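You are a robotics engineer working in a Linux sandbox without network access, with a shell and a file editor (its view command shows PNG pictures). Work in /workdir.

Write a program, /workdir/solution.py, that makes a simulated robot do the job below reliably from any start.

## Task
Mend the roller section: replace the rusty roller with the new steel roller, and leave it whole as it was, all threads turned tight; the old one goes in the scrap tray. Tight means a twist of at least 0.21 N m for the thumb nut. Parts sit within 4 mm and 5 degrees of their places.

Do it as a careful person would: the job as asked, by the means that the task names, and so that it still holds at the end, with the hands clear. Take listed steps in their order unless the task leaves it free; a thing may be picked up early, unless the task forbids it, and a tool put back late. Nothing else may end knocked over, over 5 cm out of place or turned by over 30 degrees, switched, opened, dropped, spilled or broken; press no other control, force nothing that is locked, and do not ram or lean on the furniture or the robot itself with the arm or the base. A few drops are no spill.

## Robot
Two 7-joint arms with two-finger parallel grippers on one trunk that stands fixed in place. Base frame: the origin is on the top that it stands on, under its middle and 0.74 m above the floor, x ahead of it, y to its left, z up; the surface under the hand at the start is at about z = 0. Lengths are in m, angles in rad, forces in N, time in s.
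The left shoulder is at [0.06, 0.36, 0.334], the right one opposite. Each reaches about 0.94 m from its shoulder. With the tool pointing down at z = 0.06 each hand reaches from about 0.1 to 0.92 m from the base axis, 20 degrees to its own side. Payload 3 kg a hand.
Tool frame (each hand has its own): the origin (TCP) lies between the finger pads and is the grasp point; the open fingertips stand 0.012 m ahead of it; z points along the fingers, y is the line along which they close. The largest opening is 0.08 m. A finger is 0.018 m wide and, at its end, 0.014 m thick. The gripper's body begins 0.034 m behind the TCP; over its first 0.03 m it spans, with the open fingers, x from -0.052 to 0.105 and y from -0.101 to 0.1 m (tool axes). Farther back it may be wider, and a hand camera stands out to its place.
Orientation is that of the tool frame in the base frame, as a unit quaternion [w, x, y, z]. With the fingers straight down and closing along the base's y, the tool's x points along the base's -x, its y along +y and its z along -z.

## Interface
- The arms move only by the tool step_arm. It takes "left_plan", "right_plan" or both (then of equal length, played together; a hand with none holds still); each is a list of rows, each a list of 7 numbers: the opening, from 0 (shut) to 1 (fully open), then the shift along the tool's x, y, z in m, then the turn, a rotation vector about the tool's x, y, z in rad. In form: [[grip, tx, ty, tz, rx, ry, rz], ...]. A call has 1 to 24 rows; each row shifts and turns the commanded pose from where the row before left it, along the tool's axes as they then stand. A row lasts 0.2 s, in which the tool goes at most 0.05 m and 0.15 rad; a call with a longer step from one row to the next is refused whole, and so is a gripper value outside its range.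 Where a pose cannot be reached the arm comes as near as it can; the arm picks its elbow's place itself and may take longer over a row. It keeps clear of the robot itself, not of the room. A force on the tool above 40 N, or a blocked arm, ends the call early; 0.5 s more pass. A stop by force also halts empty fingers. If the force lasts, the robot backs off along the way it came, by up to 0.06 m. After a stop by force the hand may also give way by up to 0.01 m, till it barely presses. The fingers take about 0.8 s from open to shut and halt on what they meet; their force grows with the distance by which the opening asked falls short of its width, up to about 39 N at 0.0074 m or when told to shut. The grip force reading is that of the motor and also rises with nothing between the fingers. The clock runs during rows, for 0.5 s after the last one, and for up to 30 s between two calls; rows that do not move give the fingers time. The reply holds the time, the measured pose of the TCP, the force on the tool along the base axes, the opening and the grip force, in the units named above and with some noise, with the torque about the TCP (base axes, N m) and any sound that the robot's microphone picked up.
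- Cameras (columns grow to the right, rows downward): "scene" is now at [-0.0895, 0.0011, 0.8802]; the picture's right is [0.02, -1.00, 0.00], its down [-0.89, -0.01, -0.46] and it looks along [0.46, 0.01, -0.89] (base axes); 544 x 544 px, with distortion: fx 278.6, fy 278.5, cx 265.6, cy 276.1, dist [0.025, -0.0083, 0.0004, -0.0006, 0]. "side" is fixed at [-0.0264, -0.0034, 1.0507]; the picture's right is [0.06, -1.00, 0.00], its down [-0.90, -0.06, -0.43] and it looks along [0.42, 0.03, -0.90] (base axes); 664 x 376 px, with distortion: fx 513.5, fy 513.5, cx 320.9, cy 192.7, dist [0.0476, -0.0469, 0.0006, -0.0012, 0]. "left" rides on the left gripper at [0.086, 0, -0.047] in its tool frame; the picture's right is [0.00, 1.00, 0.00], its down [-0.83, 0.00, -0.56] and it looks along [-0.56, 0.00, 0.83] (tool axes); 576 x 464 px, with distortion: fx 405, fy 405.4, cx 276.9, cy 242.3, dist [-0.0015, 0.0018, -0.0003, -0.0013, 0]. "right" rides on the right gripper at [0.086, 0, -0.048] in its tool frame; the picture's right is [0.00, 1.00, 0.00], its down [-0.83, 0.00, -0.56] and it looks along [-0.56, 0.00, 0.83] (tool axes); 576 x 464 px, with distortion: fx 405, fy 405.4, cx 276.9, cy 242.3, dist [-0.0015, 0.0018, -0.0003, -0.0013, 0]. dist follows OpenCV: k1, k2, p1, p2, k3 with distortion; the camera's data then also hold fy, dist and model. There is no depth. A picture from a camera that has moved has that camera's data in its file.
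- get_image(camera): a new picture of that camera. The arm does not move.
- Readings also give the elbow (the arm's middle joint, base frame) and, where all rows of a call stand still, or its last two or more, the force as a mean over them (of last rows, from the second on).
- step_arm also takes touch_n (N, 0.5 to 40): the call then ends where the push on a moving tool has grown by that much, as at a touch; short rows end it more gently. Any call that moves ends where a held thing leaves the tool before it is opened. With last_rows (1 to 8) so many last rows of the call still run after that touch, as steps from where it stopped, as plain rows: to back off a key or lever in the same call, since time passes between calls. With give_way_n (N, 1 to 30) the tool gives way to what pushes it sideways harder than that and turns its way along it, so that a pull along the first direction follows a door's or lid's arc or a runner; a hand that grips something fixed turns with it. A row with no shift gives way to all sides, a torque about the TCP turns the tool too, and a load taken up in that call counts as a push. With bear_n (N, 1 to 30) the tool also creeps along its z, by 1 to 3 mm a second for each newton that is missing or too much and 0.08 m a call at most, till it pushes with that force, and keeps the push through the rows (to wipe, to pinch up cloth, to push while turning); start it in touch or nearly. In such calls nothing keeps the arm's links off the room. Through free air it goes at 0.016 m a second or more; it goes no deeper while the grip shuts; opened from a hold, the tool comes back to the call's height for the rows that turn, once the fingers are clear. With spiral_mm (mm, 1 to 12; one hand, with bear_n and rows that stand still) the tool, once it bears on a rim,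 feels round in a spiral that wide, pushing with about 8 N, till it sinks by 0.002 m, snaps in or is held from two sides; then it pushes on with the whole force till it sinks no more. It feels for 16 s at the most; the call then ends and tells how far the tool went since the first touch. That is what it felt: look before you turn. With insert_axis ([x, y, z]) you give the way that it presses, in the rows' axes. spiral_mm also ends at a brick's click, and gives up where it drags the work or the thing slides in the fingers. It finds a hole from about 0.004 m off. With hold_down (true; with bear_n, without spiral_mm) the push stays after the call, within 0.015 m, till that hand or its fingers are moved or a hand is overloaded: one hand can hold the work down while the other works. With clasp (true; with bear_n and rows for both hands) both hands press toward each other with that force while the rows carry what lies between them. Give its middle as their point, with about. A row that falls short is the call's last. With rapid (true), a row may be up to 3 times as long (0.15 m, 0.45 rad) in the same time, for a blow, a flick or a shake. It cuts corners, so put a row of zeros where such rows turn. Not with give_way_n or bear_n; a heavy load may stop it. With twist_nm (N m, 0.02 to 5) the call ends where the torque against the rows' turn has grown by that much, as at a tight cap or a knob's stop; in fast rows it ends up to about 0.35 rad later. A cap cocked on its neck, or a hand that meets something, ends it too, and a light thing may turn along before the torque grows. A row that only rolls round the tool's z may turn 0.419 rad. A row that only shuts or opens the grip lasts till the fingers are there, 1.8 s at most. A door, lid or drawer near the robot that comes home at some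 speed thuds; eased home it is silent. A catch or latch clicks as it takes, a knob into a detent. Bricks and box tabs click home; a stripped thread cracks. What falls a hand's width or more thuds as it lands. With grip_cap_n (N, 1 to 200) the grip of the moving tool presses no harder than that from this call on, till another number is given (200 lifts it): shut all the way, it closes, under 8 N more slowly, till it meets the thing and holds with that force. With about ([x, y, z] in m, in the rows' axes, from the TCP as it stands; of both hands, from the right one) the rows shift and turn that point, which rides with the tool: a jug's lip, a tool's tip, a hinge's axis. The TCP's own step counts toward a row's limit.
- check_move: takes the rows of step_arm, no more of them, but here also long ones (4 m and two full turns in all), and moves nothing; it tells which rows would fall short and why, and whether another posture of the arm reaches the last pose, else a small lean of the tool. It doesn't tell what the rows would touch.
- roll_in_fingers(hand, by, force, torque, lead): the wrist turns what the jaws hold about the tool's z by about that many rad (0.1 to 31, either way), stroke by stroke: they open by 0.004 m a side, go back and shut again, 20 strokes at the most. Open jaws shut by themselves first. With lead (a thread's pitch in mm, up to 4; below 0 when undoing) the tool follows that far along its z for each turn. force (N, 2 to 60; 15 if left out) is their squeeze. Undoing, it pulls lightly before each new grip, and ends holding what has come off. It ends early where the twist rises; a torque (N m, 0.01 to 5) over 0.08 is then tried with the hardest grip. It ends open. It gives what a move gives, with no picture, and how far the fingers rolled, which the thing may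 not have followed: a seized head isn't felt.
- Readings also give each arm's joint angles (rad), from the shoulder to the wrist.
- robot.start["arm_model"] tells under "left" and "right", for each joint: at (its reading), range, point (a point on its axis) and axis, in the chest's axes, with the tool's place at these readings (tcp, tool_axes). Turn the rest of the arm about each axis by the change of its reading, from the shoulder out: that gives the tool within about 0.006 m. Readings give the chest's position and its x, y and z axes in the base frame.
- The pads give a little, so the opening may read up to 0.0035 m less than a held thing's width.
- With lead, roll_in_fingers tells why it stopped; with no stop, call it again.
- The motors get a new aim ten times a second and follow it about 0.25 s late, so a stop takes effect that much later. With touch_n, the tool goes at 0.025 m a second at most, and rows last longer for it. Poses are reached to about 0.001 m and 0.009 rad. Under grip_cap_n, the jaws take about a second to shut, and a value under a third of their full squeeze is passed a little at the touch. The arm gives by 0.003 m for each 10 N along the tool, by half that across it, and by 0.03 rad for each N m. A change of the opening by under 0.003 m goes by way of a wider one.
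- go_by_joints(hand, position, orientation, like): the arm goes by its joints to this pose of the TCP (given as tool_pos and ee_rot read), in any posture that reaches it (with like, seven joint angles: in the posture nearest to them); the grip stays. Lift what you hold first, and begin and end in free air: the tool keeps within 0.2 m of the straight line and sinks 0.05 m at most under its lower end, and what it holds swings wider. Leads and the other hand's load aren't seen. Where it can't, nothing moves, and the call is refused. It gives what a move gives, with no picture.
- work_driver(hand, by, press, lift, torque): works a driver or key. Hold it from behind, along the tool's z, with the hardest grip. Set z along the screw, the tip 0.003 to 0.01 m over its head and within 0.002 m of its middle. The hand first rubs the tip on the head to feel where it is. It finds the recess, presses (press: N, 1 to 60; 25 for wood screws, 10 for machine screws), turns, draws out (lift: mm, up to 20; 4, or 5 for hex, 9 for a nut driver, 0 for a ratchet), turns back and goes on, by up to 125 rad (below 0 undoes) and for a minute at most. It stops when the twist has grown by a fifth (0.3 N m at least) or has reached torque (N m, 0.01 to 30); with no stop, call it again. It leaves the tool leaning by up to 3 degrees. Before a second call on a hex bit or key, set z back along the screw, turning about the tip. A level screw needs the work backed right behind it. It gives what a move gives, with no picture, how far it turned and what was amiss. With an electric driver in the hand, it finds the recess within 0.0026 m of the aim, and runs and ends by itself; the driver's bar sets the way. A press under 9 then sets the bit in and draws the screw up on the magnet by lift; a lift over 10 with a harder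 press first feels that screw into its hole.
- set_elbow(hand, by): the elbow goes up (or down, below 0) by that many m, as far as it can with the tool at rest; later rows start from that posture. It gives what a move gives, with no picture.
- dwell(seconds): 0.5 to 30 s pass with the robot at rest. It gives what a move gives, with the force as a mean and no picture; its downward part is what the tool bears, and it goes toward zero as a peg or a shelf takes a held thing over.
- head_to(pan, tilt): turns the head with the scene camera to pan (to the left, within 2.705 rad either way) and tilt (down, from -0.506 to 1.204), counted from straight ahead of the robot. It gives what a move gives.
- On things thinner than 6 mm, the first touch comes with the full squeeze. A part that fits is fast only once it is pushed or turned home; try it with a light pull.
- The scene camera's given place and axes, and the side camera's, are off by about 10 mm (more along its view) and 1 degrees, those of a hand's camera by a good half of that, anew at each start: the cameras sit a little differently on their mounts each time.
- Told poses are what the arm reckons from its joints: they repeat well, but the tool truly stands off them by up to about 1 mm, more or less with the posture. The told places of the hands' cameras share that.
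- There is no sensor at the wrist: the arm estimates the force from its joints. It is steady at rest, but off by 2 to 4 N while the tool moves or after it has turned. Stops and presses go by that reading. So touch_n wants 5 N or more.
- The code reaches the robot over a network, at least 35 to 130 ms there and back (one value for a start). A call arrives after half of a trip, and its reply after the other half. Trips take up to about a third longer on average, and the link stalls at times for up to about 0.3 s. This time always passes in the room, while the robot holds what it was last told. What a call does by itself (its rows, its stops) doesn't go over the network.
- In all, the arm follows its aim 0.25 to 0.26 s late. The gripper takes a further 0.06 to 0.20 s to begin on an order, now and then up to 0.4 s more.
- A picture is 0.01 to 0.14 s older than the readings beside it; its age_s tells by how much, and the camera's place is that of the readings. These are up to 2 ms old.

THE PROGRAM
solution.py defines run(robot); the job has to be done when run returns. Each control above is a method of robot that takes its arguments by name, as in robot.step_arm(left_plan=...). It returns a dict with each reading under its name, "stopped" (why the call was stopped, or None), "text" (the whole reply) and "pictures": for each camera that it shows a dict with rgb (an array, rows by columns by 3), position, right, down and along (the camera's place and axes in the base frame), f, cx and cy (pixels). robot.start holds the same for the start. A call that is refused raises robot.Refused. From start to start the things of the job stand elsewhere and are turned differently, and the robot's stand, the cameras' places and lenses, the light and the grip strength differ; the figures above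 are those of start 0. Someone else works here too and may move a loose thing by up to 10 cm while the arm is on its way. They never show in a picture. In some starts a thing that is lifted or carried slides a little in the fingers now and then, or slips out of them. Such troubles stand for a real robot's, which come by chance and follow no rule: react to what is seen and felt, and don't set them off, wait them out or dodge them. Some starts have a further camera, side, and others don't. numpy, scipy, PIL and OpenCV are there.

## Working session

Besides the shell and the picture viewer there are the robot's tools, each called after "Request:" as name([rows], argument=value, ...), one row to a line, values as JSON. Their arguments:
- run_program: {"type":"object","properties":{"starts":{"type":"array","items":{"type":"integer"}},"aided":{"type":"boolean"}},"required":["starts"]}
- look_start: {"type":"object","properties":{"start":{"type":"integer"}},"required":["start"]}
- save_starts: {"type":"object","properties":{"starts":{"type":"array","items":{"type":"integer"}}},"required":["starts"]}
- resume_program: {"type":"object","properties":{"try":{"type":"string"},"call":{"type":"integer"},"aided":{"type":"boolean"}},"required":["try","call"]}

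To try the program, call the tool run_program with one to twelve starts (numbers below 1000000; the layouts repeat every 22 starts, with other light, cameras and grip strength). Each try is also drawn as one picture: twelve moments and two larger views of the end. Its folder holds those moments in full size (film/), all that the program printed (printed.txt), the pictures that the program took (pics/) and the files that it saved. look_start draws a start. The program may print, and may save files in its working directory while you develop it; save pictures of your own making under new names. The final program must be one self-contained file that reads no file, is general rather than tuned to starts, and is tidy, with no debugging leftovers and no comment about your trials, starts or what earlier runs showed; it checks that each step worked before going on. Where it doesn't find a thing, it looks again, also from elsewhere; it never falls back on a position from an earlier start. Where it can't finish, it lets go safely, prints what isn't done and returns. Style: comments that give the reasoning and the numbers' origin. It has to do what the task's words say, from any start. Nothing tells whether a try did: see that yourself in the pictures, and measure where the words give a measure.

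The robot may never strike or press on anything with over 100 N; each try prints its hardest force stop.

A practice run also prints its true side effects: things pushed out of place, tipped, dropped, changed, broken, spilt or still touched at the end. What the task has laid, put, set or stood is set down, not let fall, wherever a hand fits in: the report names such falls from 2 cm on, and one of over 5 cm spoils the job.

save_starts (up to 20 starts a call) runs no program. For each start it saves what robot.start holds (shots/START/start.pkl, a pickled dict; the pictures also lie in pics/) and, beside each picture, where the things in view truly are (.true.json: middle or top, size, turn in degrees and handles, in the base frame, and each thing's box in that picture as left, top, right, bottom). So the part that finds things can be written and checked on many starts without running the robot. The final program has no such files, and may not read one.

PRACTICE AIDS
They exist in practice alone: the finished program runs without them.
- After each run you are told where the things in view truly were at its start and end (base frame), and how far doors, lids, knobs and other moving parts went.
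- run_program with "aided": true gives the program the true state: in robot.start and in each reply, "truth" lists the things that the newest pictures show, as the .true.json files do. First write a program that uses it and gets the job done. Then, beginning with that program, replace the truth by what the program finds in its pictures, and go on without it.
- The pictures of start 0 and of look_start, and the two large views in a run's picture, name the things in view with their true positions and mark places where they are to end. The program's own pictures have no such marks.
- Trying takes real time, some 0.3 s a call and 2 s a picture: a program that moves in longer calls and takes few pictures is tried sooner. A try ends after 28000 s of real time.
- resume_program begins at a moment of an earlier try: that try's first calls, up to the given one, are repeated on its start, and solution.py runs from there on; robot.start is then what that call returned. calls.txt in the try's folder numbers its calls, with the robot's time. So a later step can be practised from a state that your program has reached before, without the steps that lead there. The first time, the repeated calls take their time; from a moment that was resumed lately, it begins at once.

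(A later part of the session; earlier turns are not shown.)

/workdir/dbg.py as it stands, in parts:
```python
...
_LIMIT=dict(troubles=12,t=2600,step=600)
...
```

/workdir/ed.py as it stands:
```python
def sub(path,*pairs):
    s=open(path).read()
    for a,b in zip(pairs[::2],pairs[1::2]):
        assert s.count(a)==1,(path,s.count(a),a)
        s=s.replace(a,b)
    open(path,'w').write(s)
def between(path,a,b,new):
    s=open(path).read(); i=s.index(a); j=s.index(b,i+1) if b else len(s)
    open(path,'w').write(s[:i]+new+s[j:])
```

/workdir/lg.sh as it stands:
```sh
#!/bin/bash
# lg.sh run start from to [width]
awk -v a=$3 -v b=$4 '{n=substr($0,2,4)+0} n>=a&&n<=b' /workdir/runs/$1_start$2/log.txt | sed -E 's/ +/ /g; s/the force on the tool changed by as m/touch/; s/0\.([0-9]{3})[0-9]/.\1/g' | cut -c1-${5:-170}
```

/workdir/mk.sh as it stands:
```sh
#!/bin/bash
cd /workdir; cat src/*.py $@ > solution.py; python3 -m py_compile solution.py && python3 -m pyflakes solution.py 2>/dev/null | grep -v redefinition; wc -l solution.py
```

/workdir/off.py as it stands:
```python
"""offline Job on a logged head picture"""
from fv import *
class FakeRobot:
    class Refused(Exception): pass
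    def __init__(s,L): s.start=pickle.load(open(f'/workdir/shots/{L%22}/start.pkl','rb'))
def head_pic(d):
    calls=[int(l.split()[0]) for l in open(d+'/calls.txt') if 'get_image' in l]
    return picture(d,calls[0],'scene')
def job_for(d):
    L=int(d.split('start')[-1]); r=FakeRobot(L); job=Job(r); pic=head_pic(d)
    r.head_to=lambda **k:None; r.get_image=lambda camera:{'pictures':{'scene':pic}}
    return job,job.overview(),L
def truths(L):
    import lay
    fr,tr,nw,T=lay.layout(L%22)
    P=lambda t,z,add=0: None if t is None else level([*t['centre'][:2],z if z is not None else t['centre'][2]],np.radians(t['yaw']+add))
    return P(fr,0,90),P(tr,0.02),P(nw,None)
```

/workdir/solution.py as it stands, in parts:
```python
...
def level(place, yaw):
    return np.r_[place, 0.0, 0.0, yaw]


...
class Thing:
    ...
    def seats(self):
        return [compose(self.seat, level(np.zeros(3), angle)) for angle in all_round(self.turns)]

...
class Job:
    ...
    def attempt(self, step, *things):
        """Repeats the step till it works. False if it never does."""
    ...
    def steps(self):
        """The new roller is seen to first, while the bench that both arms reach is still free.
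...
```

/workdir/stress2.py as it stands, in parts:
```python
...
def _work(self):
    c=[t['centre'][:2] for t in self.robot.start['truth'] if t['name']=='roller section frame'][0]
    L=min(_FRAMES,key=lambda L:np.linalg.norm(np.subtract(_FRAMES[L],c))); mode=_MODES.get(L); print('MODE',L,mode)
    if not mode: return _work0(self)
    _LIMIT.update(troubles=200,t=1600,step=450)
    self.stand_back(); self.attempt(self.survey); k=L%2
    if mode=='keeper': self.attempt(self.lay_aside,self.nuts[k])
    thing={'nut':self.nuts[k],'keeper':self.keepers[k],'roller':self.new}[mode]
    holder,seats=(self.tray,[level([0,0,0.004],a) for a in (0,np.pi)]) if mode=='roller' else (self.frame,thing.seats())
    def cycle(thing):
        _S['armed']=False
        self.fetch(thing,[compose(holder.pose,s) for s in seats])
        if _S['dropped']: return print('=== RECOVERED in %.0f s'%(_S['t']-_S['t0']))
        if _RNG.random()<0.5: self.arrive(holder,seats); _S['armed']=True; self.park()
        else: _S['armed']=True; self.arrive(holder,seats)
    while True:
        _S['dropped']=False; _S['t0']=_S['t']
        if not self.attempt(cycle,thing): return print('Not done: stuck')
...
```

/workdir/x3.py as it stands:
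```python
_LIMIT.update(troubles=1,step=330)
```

Request:
resume_program(try="046_start339", call=622, aided=true)

```text
start 339: the program ran to its end; ended at 1091 s after 14 calls; force stops 0; side effects: none; picture: runs/048_start339/film.png
truly, at the start (base frame, m): roller section frame middle [0.279, 0.081, 0.039], turned -86.0 degrees; steel roller middle [0.166, 0.073, 0.045], turned -86.0 degrees; steel roller middle [0.346, 0.383, 0.028], turned -76.0 degrees; steel roller middle [0.316, 0.083, 0.045], turned -86.0 degrees; steel roller middle [0.391, 0.089, 0.045], turned -86.0 degrees; yellow keeper bar middle [0.271, 0.195, 0.057], turned -86.0 degrees; yellow keeper bar middle [0.286, -0.033, 0.057], turned -86.0 degrees; thumb nut middle [0.271, 0.195, 0.072], turned -86.0 degrees; thumb nut middle [0.286, -0.033, 0.072], turned -86.0 degrees; rusty roller middle [0.241, 0.078, 0.045], turned -86.0 degrees; scrap tray top [0.265, -0.265, 0.004], turned -90.0 degrees; leaflet middle [0.601, -0.029, 0.133], turned -98.0 degrees; tool box lid middle [0.689, 0.52, 0.167], turned to -0.0 degrees (shut 0.0, open 105.0); roller cradle middle [0.346, 0.383, 0.01], turned -76.0 degrees; tool box middle [0.69, 0.52, 0.062], turned -92.0 degrees; safety goggles middle [0.68, -0.47, 0.037], turned -65.0 degrees
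truly, at the end (base frame, m): roller section frame middle [0.279, 0.081, 0.039], turned -86.0 degrees; steel roller middle [0.166, 0.073, 0.045], turned -86.0 degrees; steel roller middle [0.346, 0.383, 0.028], turned -77.0 degrees; steel roller middle [0.316, 0.083, 0.045], turned -86.0 degrees; steel roller middle [0.391, 0.089, 0.045], turned -86.0 degrees; yellow keeper bar middle [0.271, 0.195, 0.057], turned -86.0 degrees; yellow keeper bar middle [0.286, -0.033, 0.057], turned -86.0 degrees; thumb nut middle [0.314, 0.22, 0.015], turned 10.0 degrees; thumb nut middle [0.286, -0.033, 0.072], turned -86.0 degrees; rusty roller middle [0.241, 0.078, 0.045], turned -86.0 degrees; scrap tray top [0.265, -0.265, 0.004], turned -90.0 degrees; roller cradle middle [0.346, 0.383, 0.01], turned -76.0 degrees; leaflet middle [0.601, -0.029, 0.133], turned -98.0 degrees; tool box lid middle [0.689, 0.52, 0.167], turned to -0.0 degrees (shut 0.0, open 105.0); tool box middle [0.69, 0.52, 0.062], turned -92.0 degrees
truly, parts that move: tool box lid turns from 0 (shut) to 105 (open) degrees: -0 at the start, -0 to -0 on the way, -0 at the end
[ 636  1091] Trouble: the thumb nut is no longer where it was.
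[ 636  1091] Not done: ABORT
[ 636  1091] END cpu 23
```

```bash
cd /workdir; export OMP_NUM_THREADS=1; ./lg.sh 048 339 0 760 200 | grep -v unreach | head -20; echo "_LIMIT.update(troubles=3,step=400)" > x3.py; python res.py 046_start339 622 right fetch:nut1 x3.py
```

```text
[ 627 1062] measure thumb nut 0.00 [0.437 0.31 0.007 0. 0. 0.394] d [0. 0. 0. 0. 0. 0.] ERR [123.5 90.3 -7.5] 0.0 tilt 90 | 0:0/40 3:0/11
[ 627 1062] best_fit thumb nut 0.58 [ 0.353 0.439 0.018 1.586 -0.001 -1.951] ERR [ 38.6 218.8 3.4] 0.0 tilt 90
[ 630 1070] measure thumb nut 0.00 [ 0.353 0.439 0.018 1.571 0. -1.951] d [ 0. 0. 0. -14.8 1.1 0. ] ERR [ 38.6 218.8 3.4] 0.0 tilt 90 | 0:0/2
[ 630 1070] best_fit thumb nut 0.56 [ 0.322 0.304 0.062 1.846 -0.021 -1.333] ERR [ 8. 84.3 47.2] 0.0 tilt 90
[ 633 1079] measure thumb nut 0.69 [ 0.323 0.294 0.075 1.835 0.001 -1.332] d [ 1.3 -9.8 13.3 -10.9 22.2 0.9] ERR [ 9.3 74.5 60.5] 0.0 tilt 90 | 0:41/52 2:4/11
[ 633 1079] best_fit thumb nut 0.48 [ 0.346 0.312 0.008 1.525 -0.001 -2.955] ERR [32.2 92. -6.8] 0.0 tilt 90
[ 633 1079] drag thumb nut right
[ 633 1079] ways_out thumb nut 2 [[0.023, 0.006, 0.0], [-0.023, -0.006, -0.0]]
[ 636 1091] measure thumb nut 0.51 [ 0.333 0.306 0.059 1.692 -0.001 -1.321] d [ 9.4 11.9 -16.8 -143.6 -1.7 11.3] ERR [18.7 86.3 43.7] 0.0 tilt 90 | 0:15/39 2:4/8 3:0/2
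[ 636 1091] Trouble: the thumb nut is no longer where it was.
[ 636 1091] recover right
[ 636 1091] Not done: ABORT
[ 636 1091] END cpu 23
1915 solution.py
 
fetch:nut1 None
```

Request:
resume_program(try="046_start339", call=622, aided=true)

```text
start 339: the program ran to its end; ended at 1315 s after 128 calls; force stops 0; side effects: rs nut0 is still touched; picture: runs/049_start339/film.png
truly, at the start (base frame, m): roller section frame middle [0.279, 0.081, 0.039], turned -86.0 degrees; steel roller middle [0.166, 0.073, 0.045], turned -86.0 degrees; steel roller middle [0.346, 0.383, 0.028], turned -76.0 degrees; steel roller middle [0.316, 0.083, 0.045], turned -86.0 degrees; steel roller middle [0.391, 0.089, 0.045], turned -86.0 degrees; yellow keeper bar middle [0.271, 0.195, 0.057], turned -86.0 degrees; yellow keeper bar middle [0.286, -0.033, 0.057], turned -86.0 degrees; thumb nut middle [0.271, 0.195, 0.072], turned -86.0 degrees; thumb nut middle [0.286, -0.033, 0.072], turned -86.0 degrees; rusty roller middle [0.241, 0.078, 0.045], turned -86.0 degrees; scrap tray top [0.265, -0.265, 0.004], turned -90.0 degrees; leaflet middle [0.601, -0.029, 0.133], turned -98.0 degrees; tool box lid middle [0.689, 0.52, 0.167], turned to -0.0 degrees (shut 0.0, open 105.0); roller cradle middle [0.346, 0.383, 0.01], turned -76.0 degrees; tool box middle [0.69, 0.52, 0.062], turned -92.0 degrees; safety goggles middle [0.68, -0.47, 0.037], turned -65.0 degrees
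truly, at the end (base frame, m): roller section frame middle [0.279, 0.081, 0.039], turned -86.0 degrees; steel roller middle [0.166, 0.073, 0.045], turned -86.0 degrees; steel roller middle [0.346, 0.383, 0.028], turned -77.0 degrees; steel roller middle [0.316, 0.083, 0.045], turned -86.0 degrees; steel roller middle [0.391, 0.089, 0.045], turned -86.0 degrees; yellow keeper bar middle [0.271, 0.195, 0.057], turned -86.0 degrees; yellow keeper bar middle [0.286, -0.033, 0.057], turned -86.0 degrees; thumb nut middle [0.46, 0.289, 0.057], turned -129.0 degrees; thumb nut middle [0.286, -0.033, 0.072], turned -86.0 degrees; rusty roller middle [0.241, 0.078, 0.045], turned -86.0 degrees; scrap tray top [0.265, -0.265, 0.004], turned -90.0 degrees; roller cradle middle [0.346, 0.383, 0.01], turned -76.0 degrees; tool box middle [0.69, 0.52, 0.062], turned -92.0 degrees; tool box lid middle [0.689, 0.52, 0.167], turned to -0.0 degrees (shut 0.0, open 105.0); leaflet middle [0.601, -0.029, 0.133], turned -98.0 degrees
truly, parts that move: tool box lid turns from 0 (shut) to 105 (open) degrees: -0 at the start, -0 to -0 on the way, -0 at the end
[ 750  1315] END cpu 67
```

```bash
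cd /workdir; ./lg.sh 049 339 0 960 200 | grep -v unreach | head -70
```

```text
[ 627 1062] measure thumb nut 0.00 [0.437 0.31 0.007 0. 0. 0.394] d [0. 0. 0. 0. 0. 0.] ERR [123.5 90.3 -7.5] 0.0 tilt 90 | 0:0/40 3:0/11
[ 627 1062] best_fit thumb nut 0.58 [ 0.389 0.312 0.017 1.559 0.001 -1.42 ] ERR [74.7 92.1 1.7] 0.0 tilt 90
[ 630 1072] measure thumb nut 0.59 [ 0.389 0.312 0.017 1.596 -0. -1.538] d [ 0.2 0.2 -0.2 37.5 -1.2 -117.4] ERR [74.9 92.3 1.6] 0.0 tilt 90 | 0:6/15 3:6/8
[ 630 1072] best_fit thumb nut 0.69 [ 0.349 0.308 0.014 -0. -0. -0. ] ERR [35.2 88.1 -0.8] 0.0 tilt 90
[ 630 1072] drag thumb nut right
[ 630 1072] ways_out thumb nut 13 [[-0.06, -0.004, 0.0], [-0.04, -0.045, 0.0]]
[ 642 1130] measure thumb nut 0.22 [ 0.344 0.316 0.007 0. -0. -0. ] d [-5.6 7.8 -7.6 0.1 -0.1 -0. ] ERR [29.7 95.9 -8.4] 0.0 tilt 90 | 0:10/27 2:2/12
[ 642 1130] best_fit thumb nut 0.95 [ 0.314 0.22 0.015 1.57 -0.001 0.183] ERR [0.2 0.4 0.3] 0.0 tilt 90
[ 645 1137] measure thumb nut 1.00 [0.314 0.22 0.014 1.557 0.001 0.177] d [ 0.2 -0.2 -1.3 -13.3 2.3 -5.9] ERR [ 0.4 0.3 -1. ] 0.0 tilt 90 | 0:31/31 3:8/8
[ 645 1137] drag thumb nut left
[ 645 1137] ways_out thumb nut 2 [[-0.004, 0.025, -0.0], [0.004, -0.025, 0.0]]
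[ 647 1144] twisted left [-0.6 -0.1 1.2 3. 0.5 0.2 -1.6]
[ 647 1144] twisted left [-0.6 -0.1 1.2 3. 0.5 0.2 -1.6]
[ 652 1156] twisted left [ 1.5 -0.1 -1.2 3. -0.5 0.2 -1. ]
[ 653 1156] measure thumb nut 0.99 [ 0.314 0.22 0.015 1.575 -0.016 0.186] d [ -0.7 0.1 1. 18. -17.3 9.5] ERR [-0.3 0.4 -0. ] 0.0 tilt 90 | 0:48/49 3:12/12
[ 654 1157] SAYS left hand out of reach, approached as far as the arm can: row 1 (row 1: the arm would meet the robot's body; short by 0.003 m and 0.0 rad)
[ 655 1158] SAYS left hand out of reach, approached as far as the arm can: row 1 (row 1: the arm would meet the robot's body; short by 0.003 m and 0.0 rad)
[ 656 1159] SAYS left hand out of reach, approached as far as the arm can: row 1 (row 1: the arm would meet the robot's body; short by 0.003 m and 0.0 rad)
[ 657 1160] SAYS left hand out of reach, approached as far as the arm can: row 1 (row 1: the arm would meet the robot's body; short by 0.003 m and 0.0 rad)
[ 658 1160] SAYS left hand out of reach, approached as far as the arm can: row 1 (row 1: the arm would meet the robot's body; short by 0.003 m and 0.0 rad)
[ 659 1161] SAYS left hand out of reach, approached as far as the arm can: row 1 (row 1: the arm would meet the robot's body; short by 0.003 m and 0.0 rad)
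[ 660 1162] SAYS left hand out of reach, approached as far as the arm can: row 1 (row 1: the arm would meet the robot's body; short by 0.004 m and 0.0 rad)
[ 661 1163] SAYS left hand out of reach, approached as far as the arm can: row 1 (row 1: the arm would meet the robot's body; short by 0.009 m and 0.0 rad)
[ 662 1164] SAYS left hand out of reach, approached as far as the arm can: row 1 (row 1: the arm would meet the robot's body; short by 0.0 m and 0.0 rad)
[ 663 1164] SAYS left hand out of reach, approached as far as the arm can: row 1 (row 1: the arm would meet the robot's body; short by 0.003 m and 0.0 rad)
[ 677 1198] measure thumb nut 0.44 [ 0.317 0.214 0.017 3.144 0.001 -1.767] d [ 2.5 -7. 1.9 2.7 0.7 0.1] ERR [ 2.8 -6.3 1.9] 0.0 tilt 90 | 0:14/27 3:4/12
[ 677 1198] best_fit thumb nut 0.68 [0.316 0.22 0.013 1.528 0.005 0.142] ERR [ 2.2 0.5 -1.7] 0.0 tilt 90
[ 677 1198] drag thumb nut right
[ 677 1198] ways_out thumb nut 2 [[-0.004, 0.025, -0.0], [0.004, -0.025, 0.0]]
[ 681 1216] measure thumb nut 0.99 [ 0.315 0.22 0.015 1.571 -0.002 0.183] d [-1.5 -0.5 1.4 43.1 -6.6 40.3] ERR [ 0.7 0. -0.3] 0.0 tilt 90 | 0:49/50 3:12/12
[ 696 1238] measure thumb nut 0.00 [0.31 0.253 0.015 3.142 0. 4.516] d [0. 0. 0. 0. 0. 0.] ERR [-0.5 22.2 6.7] 0.0 tilt 0 | 0:2/45 2:0/12
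[ 696 1238] best_fit thumb nut 0.90 [ 0.312 0.231 0.008 -0. -0.002 0. ] ERR [ 0.7 -0.5 -0.3] 0.0 tilt 0
[ 699 1247] measure thumb nut 0.00 [0.312 0.231 0.008 0. 0. 0. ] d [0. 0. 0. 0.3 2.2 0. ] ERR [ 0.7 -0.5 -0.3] 0.0 tilt 0 | 
[ 710 1258] grasp thumb nut [0.311 0.238 0.018 0.005 0.204 1.645] in [-0.005 0. -0.011 -0. -0.2 0. ] gap .028 F 41.5 q [ 1. 0.9 0.3 1.6 -0.4 0.9 -0.2]
[ 712 1261] park right
[ 712 1261] free_spots thumb nut [0.475 0.305 0.859] room 0.070
[ 716 1261] wary leg right [0.31 0.24 0.07 0. 0.2 1.65]
[ 717 1267] wary leg right [0.31 0.24 0.1 0. 0.2 1.65]
[ 718 1270] wary leg right [0.33 0.26 0.1 0. 0.2 0.86]
[ 719 1272] wary leg right [0.47 0.29 0.1 0. 0.2 0.07]
[ 721 1279] wary leg right [0.47 0.29 0.1 0. 0.2 0.07]
[ 722 1279] wary leg right [0.47 0.29 0.1 0. 0.2 0.07]
[ 725 1286] stop: touch z .017 F [0.3, -1.5, -1.6] grip .028 41.2
[ 726 1288] stop: touch z .017 F [-0.7, 0.5, 0.4] grip .028 41.7
[ 731 1295] measure thumb nut 0.97 [ 0.461 0.29 0.007 0.004 -0.001 0.072] d [ 0.6 0.3 -0.4 4.3 -1.9 -0.6] ERR [ 0.6 0.1 -0.8] 0.0 tilt 0 | 0:40/42 2:11/11
[ 734 1299] measure thumb nut 0.98 [ 0.461 0.289 0.008 0.001 -0.005 0.072] d [ 0.4 -0.6 0.3 -2.9 -4. 0.4] ERR [ 1. -0.5 -0.5] 0.0 tilt 0 | 0:63/63 2:15/16
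[ 748 1312] grasp thumb nut [0.466 0.29 0.016 0.006 0.004 0.06 ] in [-0.005 0. -0.009 0. 0. 0. ] gap .028 F 42.0 q [ 1. 1.1 0. 1.1 -0. 0.9 1. ]
[ 750 1315] END cpu 67
```

```bash
cd /workdir; export OMP_NUM_THREADS=1; python - <<'E'
from ed import *
sub('stress2.py',"""    thing={'nut'""","""    if mode=='roller':
        _LIMIT.update(t=1700)
        for step,t in self.steps():
            if step.__name__=='put_on': break
            self.attempt(step,t)
    thing={'nut'""","""(self.tray,[level([0,0,0.004],a) for a in (0,np.pi)]) if mode=='roller' else (self.frame,thing.seats())""","""self.frame,thing.seats()""",
"_LIMIT.update(troubles=200,t=1600,step=450)","_LIMIT.update(troubles=200,t=1300,step=400)")
E
rm -rf src_v10; cp -r src src_v10; ./mk.sh; cp solution.py sol_v10.py; awk 'length>120' solution.py; ./mk.sh dbg.py stress2.py
```

```text
1777 solution.py
1925 solution.py
```

Request:
run_program(starts=[369,364,368,372,357,359], aided=true)

```text
start 369: the program ran to its end; ended at 1479 s after 655 calls; force stops 0; side effects: none; picture: runs/050_start369/film.png
truly, at the start (base frame, m): roller section frame middle [0.282, -0.134, 0.039], turned -88.0 degrees; steel roller middle [0.17, -0.138, 0.045], turned -88.0 degrees; steel roller middle [0.158, 0.145, 0.028], turned -120.0 degrees; steel roller middle [0.32, -0.133, 0.045], turned -88.0 degrees; steel roller middle [0.395, -0.131, 0.045], turned -88.0 degrees; yellow keeper bar middle [0.279, -0.02, 0.057], turned -88.0 degrees; yellow keeper bar middle [0.286, -0.248, 0.057], turned -88.0 degrees; thumb nut middle [0.279, -0.02, 0.072], turned -88.0 degrees; thumb nut middle [0.286, -0.248, 0.072], turned -88.0 degrees; rusty roller middle [0.245, -0.136, 0.045], turned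 -88.0 degrees; scrap tray top [0.265, -0.465, 0.004], turned -90.0 degrees; scrap tray middle [0.265, -0.465, 0.02], turned -90.0 degrees; leaflet middle [0.665, -0.235, 0.133], turned -98.0 degrees; tool box lid middle [0.689, 0.32, 0.167], turned to -0.0 degrees (shut 0.0, open 105.0); safety goggles middle [0.68, -0.67, 0.037], turned -65.0 degrees; tool box middle [0.69, 0.32, 0.062], turned -92.0 degrees
truly, at the end (base frame, m): roller section frame middle [0.282, -0.134, 0.039], turned -88.0 degrees; steel roller middle [0.17, -0.138, 0.045], turned -88.0 degrees; steel roller middle [0.245, -0.135, 0.045], turned 92.0 degrees; steel roller middle [0.32, -0.133, 0.045], turned -88.0 degrees; steel roller middle [0.395, -0.131, 0.045], turned -88.0 degrees; yellow keeper bar middle [0.278, -0.021, 0.057], turned -88.0 degrees; yellow keeper bar middle [0.285, -0.248, 0.057], turned -88.0 degrees; thumb nut middle [0.278, -0.02, 0.072], turned 40.0 degrees; thumb nut middle [0.286, -0.248, 0.072], turned 73.0 degrees; rusty roller middle [0.266, -0.454, 0.024], turned -90.0 degrees; scrap tray top [0.265, -0.465, 0.004], turned -90.0 degrees
truly, parts that move: tool box lid turns from 0 (shut) to 105 (open) degrees: -0 at the start, -0 to -0 on the way, -0 at the end
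[ 416   773] Trouble: the left arm stopped in row 11 (left hand): the held thing left the tool; the commanded 
[ 581  1188] Trouble: the left arm stopped in row 16 (left hand): the held thing left the tool; the commanded 
[ 655  1479] END cpu 114

start 364: the program ran to its end; ended at 1382 s after 605 calls; force stops 0; side effects: none; picture: runs/050_start364/film.png
truly, at the start (base frame, m): roller section frame middle [0.311, 0.15, 0.039], turned -80.0 degrees; steel roller middle [0.2, 0.131, 0.045], turned -80.0 degrees; steel roller middle [0.422, 0.457, 0.02], turned 115.0 degrees; steel roller middle [0.348, 0.156, 0.045], turned -80.0 degrees; steel roller middle [0.422, 0.168, 0.045], turned -80.0 degrees; yellow keeper bar middle [0.292, 0.262, 0.057], turned -80.0 degrees; yellow keeper bar middle [0.33, 0.037, 0.057], turned -80.0 degrees; thumb nut middle [0.292, 0.262, 0.072], turned -80.0 degrees; thumb nut middle [0.33, 0.037, 0.072], turned -80.0 degrees; rusty roller middle [0.274, 0.143, 0.045], turned -80.0 degrees; scrap tray top [0.265, -0.165, 0.004], turned -90.0 degrees; tool box lid middle [0.689, 0.62, 0.167], turned to -0.0 degrees (shut 0.0, open 105.0); leaflet middle [0.681, 0.056, 0.133], turned -89.0 degrees; roller cradle middle [0.25, 0.46, 0.01], turned -90.0 degrees; tool box middle [0.69, 0.62, 0.062], turned -92.0 degrees
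truly, at the end (base frame, m): roller section frame middle [0.311, 0.149, 0.039], turned -81.0 degrees; steel roller middle [0.2, 0.131, 0.045], turned -81.0 degrees; steel roller middle [0.273, 0.142, 0.045], turned -81.0 degrees; steel roller middle [0.348, 0.155, 0.045], turned -80.0 degrees; steel roller middle [0.422, 0.168, 0.045], turned -80.0 degrees; yellow keeper bar middle [0.292, 0.262, 0.057], turned -80.0 degrees; yellow keeper bar middle [0.33, 0.036, 0.057], turned -80.0 degrees; thumb nut middle [0.292, 0.262, 0.072], turned 138.0 degrees; thumb nut middle [0.33, 0.037, 0.072], turned -167.0 degrees; rusty roller middle [0.266, -0.166, 0.024], turned 90.0 degrees; scrap tray top [0.265, -0.165, 0.004], turned -90.0 degrees
truly, parts that move: tool box lid turns from 0 (shut) to 105 (open) degrees: -0 at the start, -0 to -0 on the way, -0 at the end
[ 307   605] Trouble: the left arm fell short.
[ 605  1382] END cpu 96

start 368: the program ran to its end; ended at 1471 s after 666 calls; force stops 0; side effects: none; picture: runs/050_start368/film.png
truly, at the start (base frame, m): roller section frame middle [0.251, 0.037, 0.039], turned -89.0 degrees; steel roller middle [0.139, 0.035, 0.045], turned -89.0 degrees; steel roller middle [0.417, 0.256, 0.02], turned -12.0 degrees; steel roller middle [0.289, 0.037, 0.045], turned -89.0 degrees; steel roller middle [0.364, 0.038, 0.045], turned -89.0 degrees; yellow keeper bar middle [0.249, 0.151, 0.057], turned -89.0 degrees; yellow keeper bar middle [0.253, -0.077, 0.057], turned -89.0 degrees; thumb nut middle [0.249, 0.151, 0.072], turned -89.0 degrees; thumb nut middle [0.253, -0.077, 0.072], turned -89.0 degrees; rusty roller middle [0.214, 0.036, 0.045], turned -89.0 degrees;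 scrap tray top [0.265, -0.265, 0.004], turned -90.0 degrees; safety goggles middle [0.68, -0.47, 0.037], turned -65.0 degrees; tool box lid middle [0.689, 0.52, 0.167], turned to -0.0 degrees (shut 0.0, open 105.0); leaflet middle [0.697, 0.015, 0.133], turned -90.0 degrees; roller cradle middle [0.25, 0.36, 0.01], turned -90.0 degrees; tool box middle [0.69, 0.52, 0.062], turned -92.0 degrees
truly, at the end (base frame, m): roller section frame middle [0.251, 0.037, 0.039], turned -89.0 degrees; steel roller middle [0.138, 0.035, 0.045], turned -89.0 degrees; steel roller middle [0.188, -0.025, 0.054], turned -115.0 degrees; steel roller middle [0.289, 0.037, 0.045], turned -89.0 degrees; steel roller middle [0.364, 0.038, 0.045], turned -89.0 degrees; yellow keeper bar middle [0.444, -0.445, 0.007], turned 158.0 degrees; yellow keeper bar middle [0.461, -0.235, 0.007], turned -22.0 degrees; thumb nut middle [0.341, 0.365, 0.008], turned -85.0 degrees; thumb nut middle [0.4, -0.191, 0.008], turned -92.0 degrees; rusty roller middle [0.266, -0.265, 0.024], turned -90.0 degrees; scrap tray top [0.265, -0.265, 0.004], turned -90.0 degrees; roller cradle middle [0.25, 0.36, 0.01], turned -90.0 degrees; scrap tray middle [0.265, -0.265, 0.02], turned -90.0 degrees
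truly, parts that move: tool box lid turns from 0 (shut) to 105 (open) degrees: -0 at the start, -0 to -0 on the way, -0 at the end
[ 666  1471] Not done: ABORT
[ 666  1471] END cpu 396

start 372: the program ran to its end; ended at 1706 s after 859 calls; force stops 1, the hardest at 40 N; side effects: none; picture: runs/050_start372/film.png
truly, at the start (base frame, m): roller section frame middle [0.344, 0.066, 0.039], turned -94.0 degrees; steel roller middle [0.231, 0.073, 0.045], turned -94.0 degrees; steel roller middle [0.398, 0.338, 0.02], turned -116.0 degrees; steel roller middle [0.381, 0.063, 0.045], turned -94.0 degrees; steel roller middle [0.456, 0.058, 0.045], turned -94.0 degrees; yellow keeper bar middle [0.351, 0.179, 0.057], turned -94.0 degrees; yellow keeper bar middle [0.336, -0.048, 0.057], turned -94.0 degrees; thumb nut middle [0.351, 0.179, 0.072], turned -94.0 degrees; thumb nut middle [0.336, -0.048, 0.072], turned -94.0 degrees; rusty roller middle [0.306, 0.068, 0.045], turned -94.0 degrees; scrap tray top [0.265, -0.265, 0.004], turned -90.0 degrees; leaflet middle [0.616, -0.054, 0.133], turned -90.0 degrees; safety goggles middle [0.68, -0.47, 0.037], turned -65.0 degrees; tool box lid middle [0.689, 0.52, 0.167], turned to -0.0 degrees (shut 0.0, open 105.0); roller cradle middle [0.25, 0.36, 0.01], turned -90.0 degrees; scrap tray middle [0.265, -0.265, 0.02], turned -90.0 degrees
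truly, at the end (base frame, m): roller section frame middle [0.343, 0.065, 0.039], turned -94.0 degrees; steel roller middle [0.231, 0.073, 0.045], turned -94.0 degrees; steel roller middle [0.401, -0.415, 0.02], turned -94.0 degrees; steel roller middle [0.381, 0.063, 0.045], turned -94.0 degrees; steel roller middle [0.456, 0.058, 0.045], turned -94.0 degrees; yellow keeper bar middle [0.46, -0.429, 0.007], turned -4.0 degrees; yellow keeper bar middle [0.385, 0.529, 0.007], turned -26.0 degrees; thumb nut middle [0.461, 0.276, 0.008], turned -136.0 degrees; thumb nut middle [0.414, -0.22, 0.008], turned -164.0 degrees; rusty roller middle [0.266, -0.266, 0.024], turned -90.0 degrees; scrap tray top [0.265, -0.265, 0.004], turned -90.0 degrees; scrap tray middle [0.265, -0.265, 0.02], turned -90.0 degrees; safety goggles middle [0.68, -0.47, 0.037], turned -65.0 degrees; leaflet middle [0.616, -0.054, 0.133], turned -90.0 degrees
truly, parts that move: tool box lid turns from 0 (shut) to 105 (open) degrees: -0 at the start, -0 to -0 on the way, -0 at the end
[ 474   925] Trouble: the new roller is no longer where it was.
[ 859  1706] Not done: ABORT
[ 859  1706] END cpu 217

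start 357: the program ran to its end; ended at 893 s after 332 calls; force stops 0; side effects: none; picture: runs/050_start357/film.png
truly, at the start (base frame, m): roller section frame middle [0.385, 0.057, 0.039], turned -102.0 degrees; steel roller middle [0.275, 0.079, 0.045], turned -102.0 degrees; steel roller middle [0.32, 0.354, 0.028], turned -66.0 degrees; steel roller middle [0.422, 0.049, 0.045], turned -102.0 degrees; steel roller middle [0.496, 0.034, 0.045], turned -102.0 degrees; yellow keeper bar middle [0.408, 0.169, 0.057], turned -102.0 degrees; yellow keeper bar middle [0.363, -0.055, 0.057], turned -102.0 degrees; thumb nut middle [0.408, 0.169, 0.072], turned -102.0 degrees; thumb nut middle [0.363, -0.055, 0.072], turned -102.0 degrees; rusty roller middle [0.349, 0.064, 0.045], turned -102.0 degrees; scrap tray top [0.265, -0.265, 0.004], turned -90.0 degrees; leaflet middle [0.687, -0.035, 0.133], turned -90.0 degrees; tool box lid middle [0.689, 0.52, 0.167], turned to -0.0 degrees (shut 0.0, open 105.0); roller cradle middle [0.32, 0.354, 0.01], turned -66.0 degrees; safety goggles middle [0.68, -0.47, 0.037], turned -65.0 degrees; tool box middle [0.69, 0.52, 0.062], turned -92.0 degrees
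truly, at the end (base frame, m): roller section frame middle [0.385, 0.057, 0.039], turned -101.0 degrees; steel roller middle [0.275, 0.079, 0.045], turned -101.0 degrees; steel roller middle [0.32, 0.354, 0.028], turned -66.0 degrees; steel roller middle [0.422, 0.049, 0.045], turned -101.0 degrees; steel roller middle [0.496, 0.035, 0.045], turned -101.0 degrees; yellow keeper bar middle [0.413, -0.127, 0.057], turned -101.0 degrees; yellow keeper bar middle [0.363, -0.055, 0.057], turned -101.0 degrees; thumb nut middle [0.46, 0.307, 0.008], turned 5.0 degrees; thumb nut middle [0.363, -0.055, 0.072], turned -101.0 degrees; rusty roller middle [0.349, 0.064, 0.045], turned -101.0 degrees; scrap tray top [0.265, -0.265, 0.004], turned -90.0 degrees; roller cradle middle [0.32, 0.354, 0.01], turned -66.0 degrees; leaflet middle [0.687, -0.035, 0.133], turned -90.0 degrees; tool box lid middle [0.689, 0.52, 0.167], turned to -0.0 degrees (shut 0.0, open 105.0)
truly, parts that move: tool box lid turns from 0 (shut) to 105 (open) degrees: -0 at the start, -0 to -0 on the way, -0 at the end
[ 332   893] Not done: ABORT
[ 332   893] END cpu 348

start 359: the program ran to its end; ended at 857 s after 404 calls; force stops 2, the hardest at 40 N; side effects: roller bench tool box was pushed out of place; picture: runs/050_start359/film.png
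truly, at the start (base frame, m): roller section frame middle [0.266, -0.049, 0.039], turned -78.0 degrees; steel roller middle [0.156, -0.071, 0.045], turned -78.0 degrees; steel roller middle [0.331, 0.275, 0.028], turned -77.0 degrees; steel roller middle [0.303, -0.041, 0.045], turned -78.0 degrees; steel roller middle [0.377, -0.026, 0.045], turned -78.0 degrees; yellow keeper bar middle [0.243, 0.063, 0.057], turned -78.0 degrees; yellow keeper bar middle [0.289, -0.16, 0.057], turned -78.0 degrees; thumb nut middle [0.243, 0.063, 0.072], turned -78.0 degrees; thumb nut middle [0.289, -0.16, 0.072], turned -78.0 degrees; rusty roller middle [0.23, -0.056, 0.045], turned -78.0 degrees; scrap tray top [0.265, -0.365, 0.004], turned -90.0 degrees; tool box lid middle [0.689, 0.42, 0.167], turned to -0.0 degrees (shut 0.0, open 105.0); leaflet middle [0.63, -0.09, 0.133], turned -98.0 degrees; scrap tray middle [0.265, -0.365, 0.02], turned -90.0 degrees; tool box middle [0.69, 0.42, 0.062], turned -92.0 degrees; safety goggles middle [0.68, -0.57, 0.037], turned -65.0 degrees
truly, at the end (base frame, m): roller section frame middle [0.266, -0.049, 0.039], turned -78.0 degrees; steel roller middle [0.156, -0.071, 0.045], turned -78.0 degrees; steel roller middle [0.331, 0.275, 0.028], turned -77.0 degrees; steel roller middle [0.303, -0.041, 0.045], turned -78.0 degrees; steel roller middle [0.376, -0.026, 0.045], turned -78.0 degrees; yellow keeper bar middle [0.454, 0.007, 0.009], turned 3.0 degrees; yellow keeper bar middle [0.289, -0.16, 0.057], turned -78.0 degrees; thumb nut middle [0.22, 0.215, 0.008], turned 163.0 degrees; thumb nut middle [0.289, -0.16, 0.072], turned -78.0 degrees; rusty roller middle [0.23, -0.056, 0.045], turned -78.0 degrees; scrap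 tray top [0.265, -0.365, 0.004], turned -90.0 degrees; tool box lid middle [0.686, 0.647, 0.167], turned to -0.0 degrees (shut 0.0, open 105.0); leaflet middle [0.547, 0.263, 0.133], turned -108.0 degrees
truly, parts that move: tool box lid turns from 0 (shut) to 105 (open) degrees: -0 at the start, -0 to -0 on the way, -0 at the end
[ 404   857] Not done: ABORT
[ 404   857] END cpu 212
```

```bash
cd /workdir; ./lg.sh 050 359 0 3000 200 | grep -v unreach | tac | awk '{print} /=== DROP/{exit}' | tac | head -70
```

```text
[ 255 496] === DROP keeper hand [ 0.374 -0.384 0.125 -0.005 0.002 -0.704] uv [ 0.038 -0.351 0.125]
[ 255 496] Trouble: forced drop.
[ 255 496] recover right
[ 268 524] measure keeper 0.00 [ .368 -0.38 0.007 0. 0. -.704] d [0. 0. 0. 0. 0. 0.] ERR [-61.3 5. 0. ] 25.7 tilt 0 | 0:2/147 4:0/8 6:0/8
[ 268 524] best_fit keeper 0.98 [ .430 -.384 .004 -.007 .007 1.9879] ERR [ 0.6 0.6 -2.5] -0.1 tilt 0
[ 271 532] measure keeper 1.00 [ .429 -.384 .005 -.016 .005 1.9899] d [-0.7 -0.2 1.1 -9.3 -2.7 2. ] ERR [-0.1 0.4 -1.4] 0.0 tilt 0 | 0:179/179 2:8/8 4:8/8 6:8/8
[ 317 551] measure keeper 1.00 [ .430 -.384 .007 .011 .001 -1.1482] d [ 0.4 -0. 1.5 -5.2 6.6 3.5] ERR [0.3 0.4 0.1] 0.2 tilt 0 | 0:172/172 2:12/12
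[ 327 561] grasp keeper [ .381 -.275 .016 .001 .005 -4.2876] in [-0.12 0. -0.008 0. 0.001 3.142] gap .021 F 34.7 q [ 0.7 1. 0.5 1.4 -0.6 0.8 -2.9]
[ 329 563] park left
[ 329 563] free_spots keeper [ 0.415 -0.355 1.6028] room 0.075
[ 330 563] wary leg left [ 0.38 -0.27 0.07 -0. 0.01 -4.29]
[ 331 568] wary leg left [ 0.38 -0.27 0.12 -0. 0.01 -4.29]
[ 332 571] wary leg left [ 0.37 -0.01 0.12 -0. 0. -1.15]
[ 334 581] stop: touch z .120 F [0.5, -3.7, -0.2] grip .024 34.0
[ 335 582] stop: touch z .123 F [1.0, -3.1, 1.1] grip .021 33.9
[ 336 583] stop: touch z .124 F [2.5, -0.8, -1.5] grip .021 34.1
[ 337 584] stop: touch z .126 F [1.9, -1.1, -1.1] grip .022 34.0
[ 338 585] stop: touch z .127 F [2.0, -1.8, -0.3] grip .022 33.5
[ 339 586] stop: touch z .129 F [3.1, -2.2, -1.5] grip .022 34.2
[ 340 588] stop: touch z .130 F [4.1, -3.4, 0.5] grip .023 34.4
[ 341 589] stop: touch z .132 F [-1.4, 2.1, 0.1] grip 0.0 26.4
[ 342 592] wary leg left [0.37 0.49 0.12 0. 0. 2. ]
[ 347 615] wary leg left [0.37 0.49 0.12 0. 0. 2. ]
[ 348 616] wary leg left [0.37 0.49 0.12 0. 0. 2. ]
[ 351 623] stop: the force on the tool passed its limi z .012 F [-1.2, -1.2, -0.6] grip 0.0 26.9
[ 352 624] stop: touch z .012 F [-0.7, 0.1, 1.2] grip 0.0 26.8
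[ 353 625] stop: the force on the tool passed its limi z .012 F [-0.5, 0.2, 0.6] grip 0.03 0.0
[ 358 635] measure keeper 0.00 [ .415 0.38 0.007 0. .001 -1.146 ] d [0. 0. 2.9 0. 0. 0. ] ERR [-38.7 373. -2. ] 21.3 tilt 1 | 0:1/155 4:0/8 6:0/8
[ 358 635] best_fit keeper 0.41 [ .444 .372 .077 -0.001 -.002 1.2626] ERR [ -9.2 365.8 68.5] -20.7 tilt 1
[ 361 660] best_fit keeper 0.32 [ .466 .323 .076 -.000 .007 1.2588] ERR [ 12.5 316.4 67.1] -20.9 tilt 1
[ 361 660] overview left
[ 368 686] head_matches keeper [ 0.44 -0.01 1.68] ERR [-14. -16. -2.] 3.3 tilt 1 ; [0.44 0.02 1.64] ERR [-17. 8. -2.] 1.0 tilt 1
[ 375 702] best_fit keeper 0.57 [ .454 .006 .005 -.000 -.007 1.6371] ERR [ 0.5 -0.5 -3.4] 0.8 tilt 1
[ 378 722] measure keeper 0.64 [ .455 .006 .005 -0.002 -.005 1.6333] d [ 0.9 -0.3 0.3 -1.2 1.7 -3.8] ERR [ 1.4 -0.8 -3.1] 0.6 tilt 1 | 0:126/205 2:8/8 4:8/8 6:1/9
[ 378 722] best_fit keeper 0.65 [ .455 .006 .005 0. -.003 1.6326] ERR [ 1.5 -0.9 -3.4] 0.5 tilt 1
[ 381 750] measure keeper 0.63 [ .455 .006 .005 -.000 -.004 1.6325] d [-0. -0. 0.1 -0.5 -0.4 -0.1] ERR [ 1.5 -0.9 -3.3] 0.5 tilt 1 | 0:126/204 2:8/8 4:8/8 6:0/9
[ 381 750] best_fit keeper 0.67 [ .460 -.075 .010 1.5708 0. 1.6376] ERR [ 6.8 -82.6 1.9] 0.8 tilt 1
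[ 384 781] measure keeper 0.31 [ .458 -.073 .010 1.5708 0. 1.6294] d [-2.6 2.1 -0. 0. -0. -8.2] ERR [ 4.2 -80.6 1.9] 0.4 tilt 1 | 0:147/185 1:0/8 3:0/8 5:0/8
[ 384 781] best_fit keeper 0.98 [ .454 0.008 .007 -.005 -.001 1.6308] ERR [ 0.3 1. -1.4] 0.4 tilt 1
[ 396 821] best_fit keeper 0.33 [.075 .654 .013 .000 .044 3.0891] ERR [-378.2 647.1 4.3] 84.0 tilt 1
[ 404 857] Not done: ABORT
[ 404 857] END cpu 212
```

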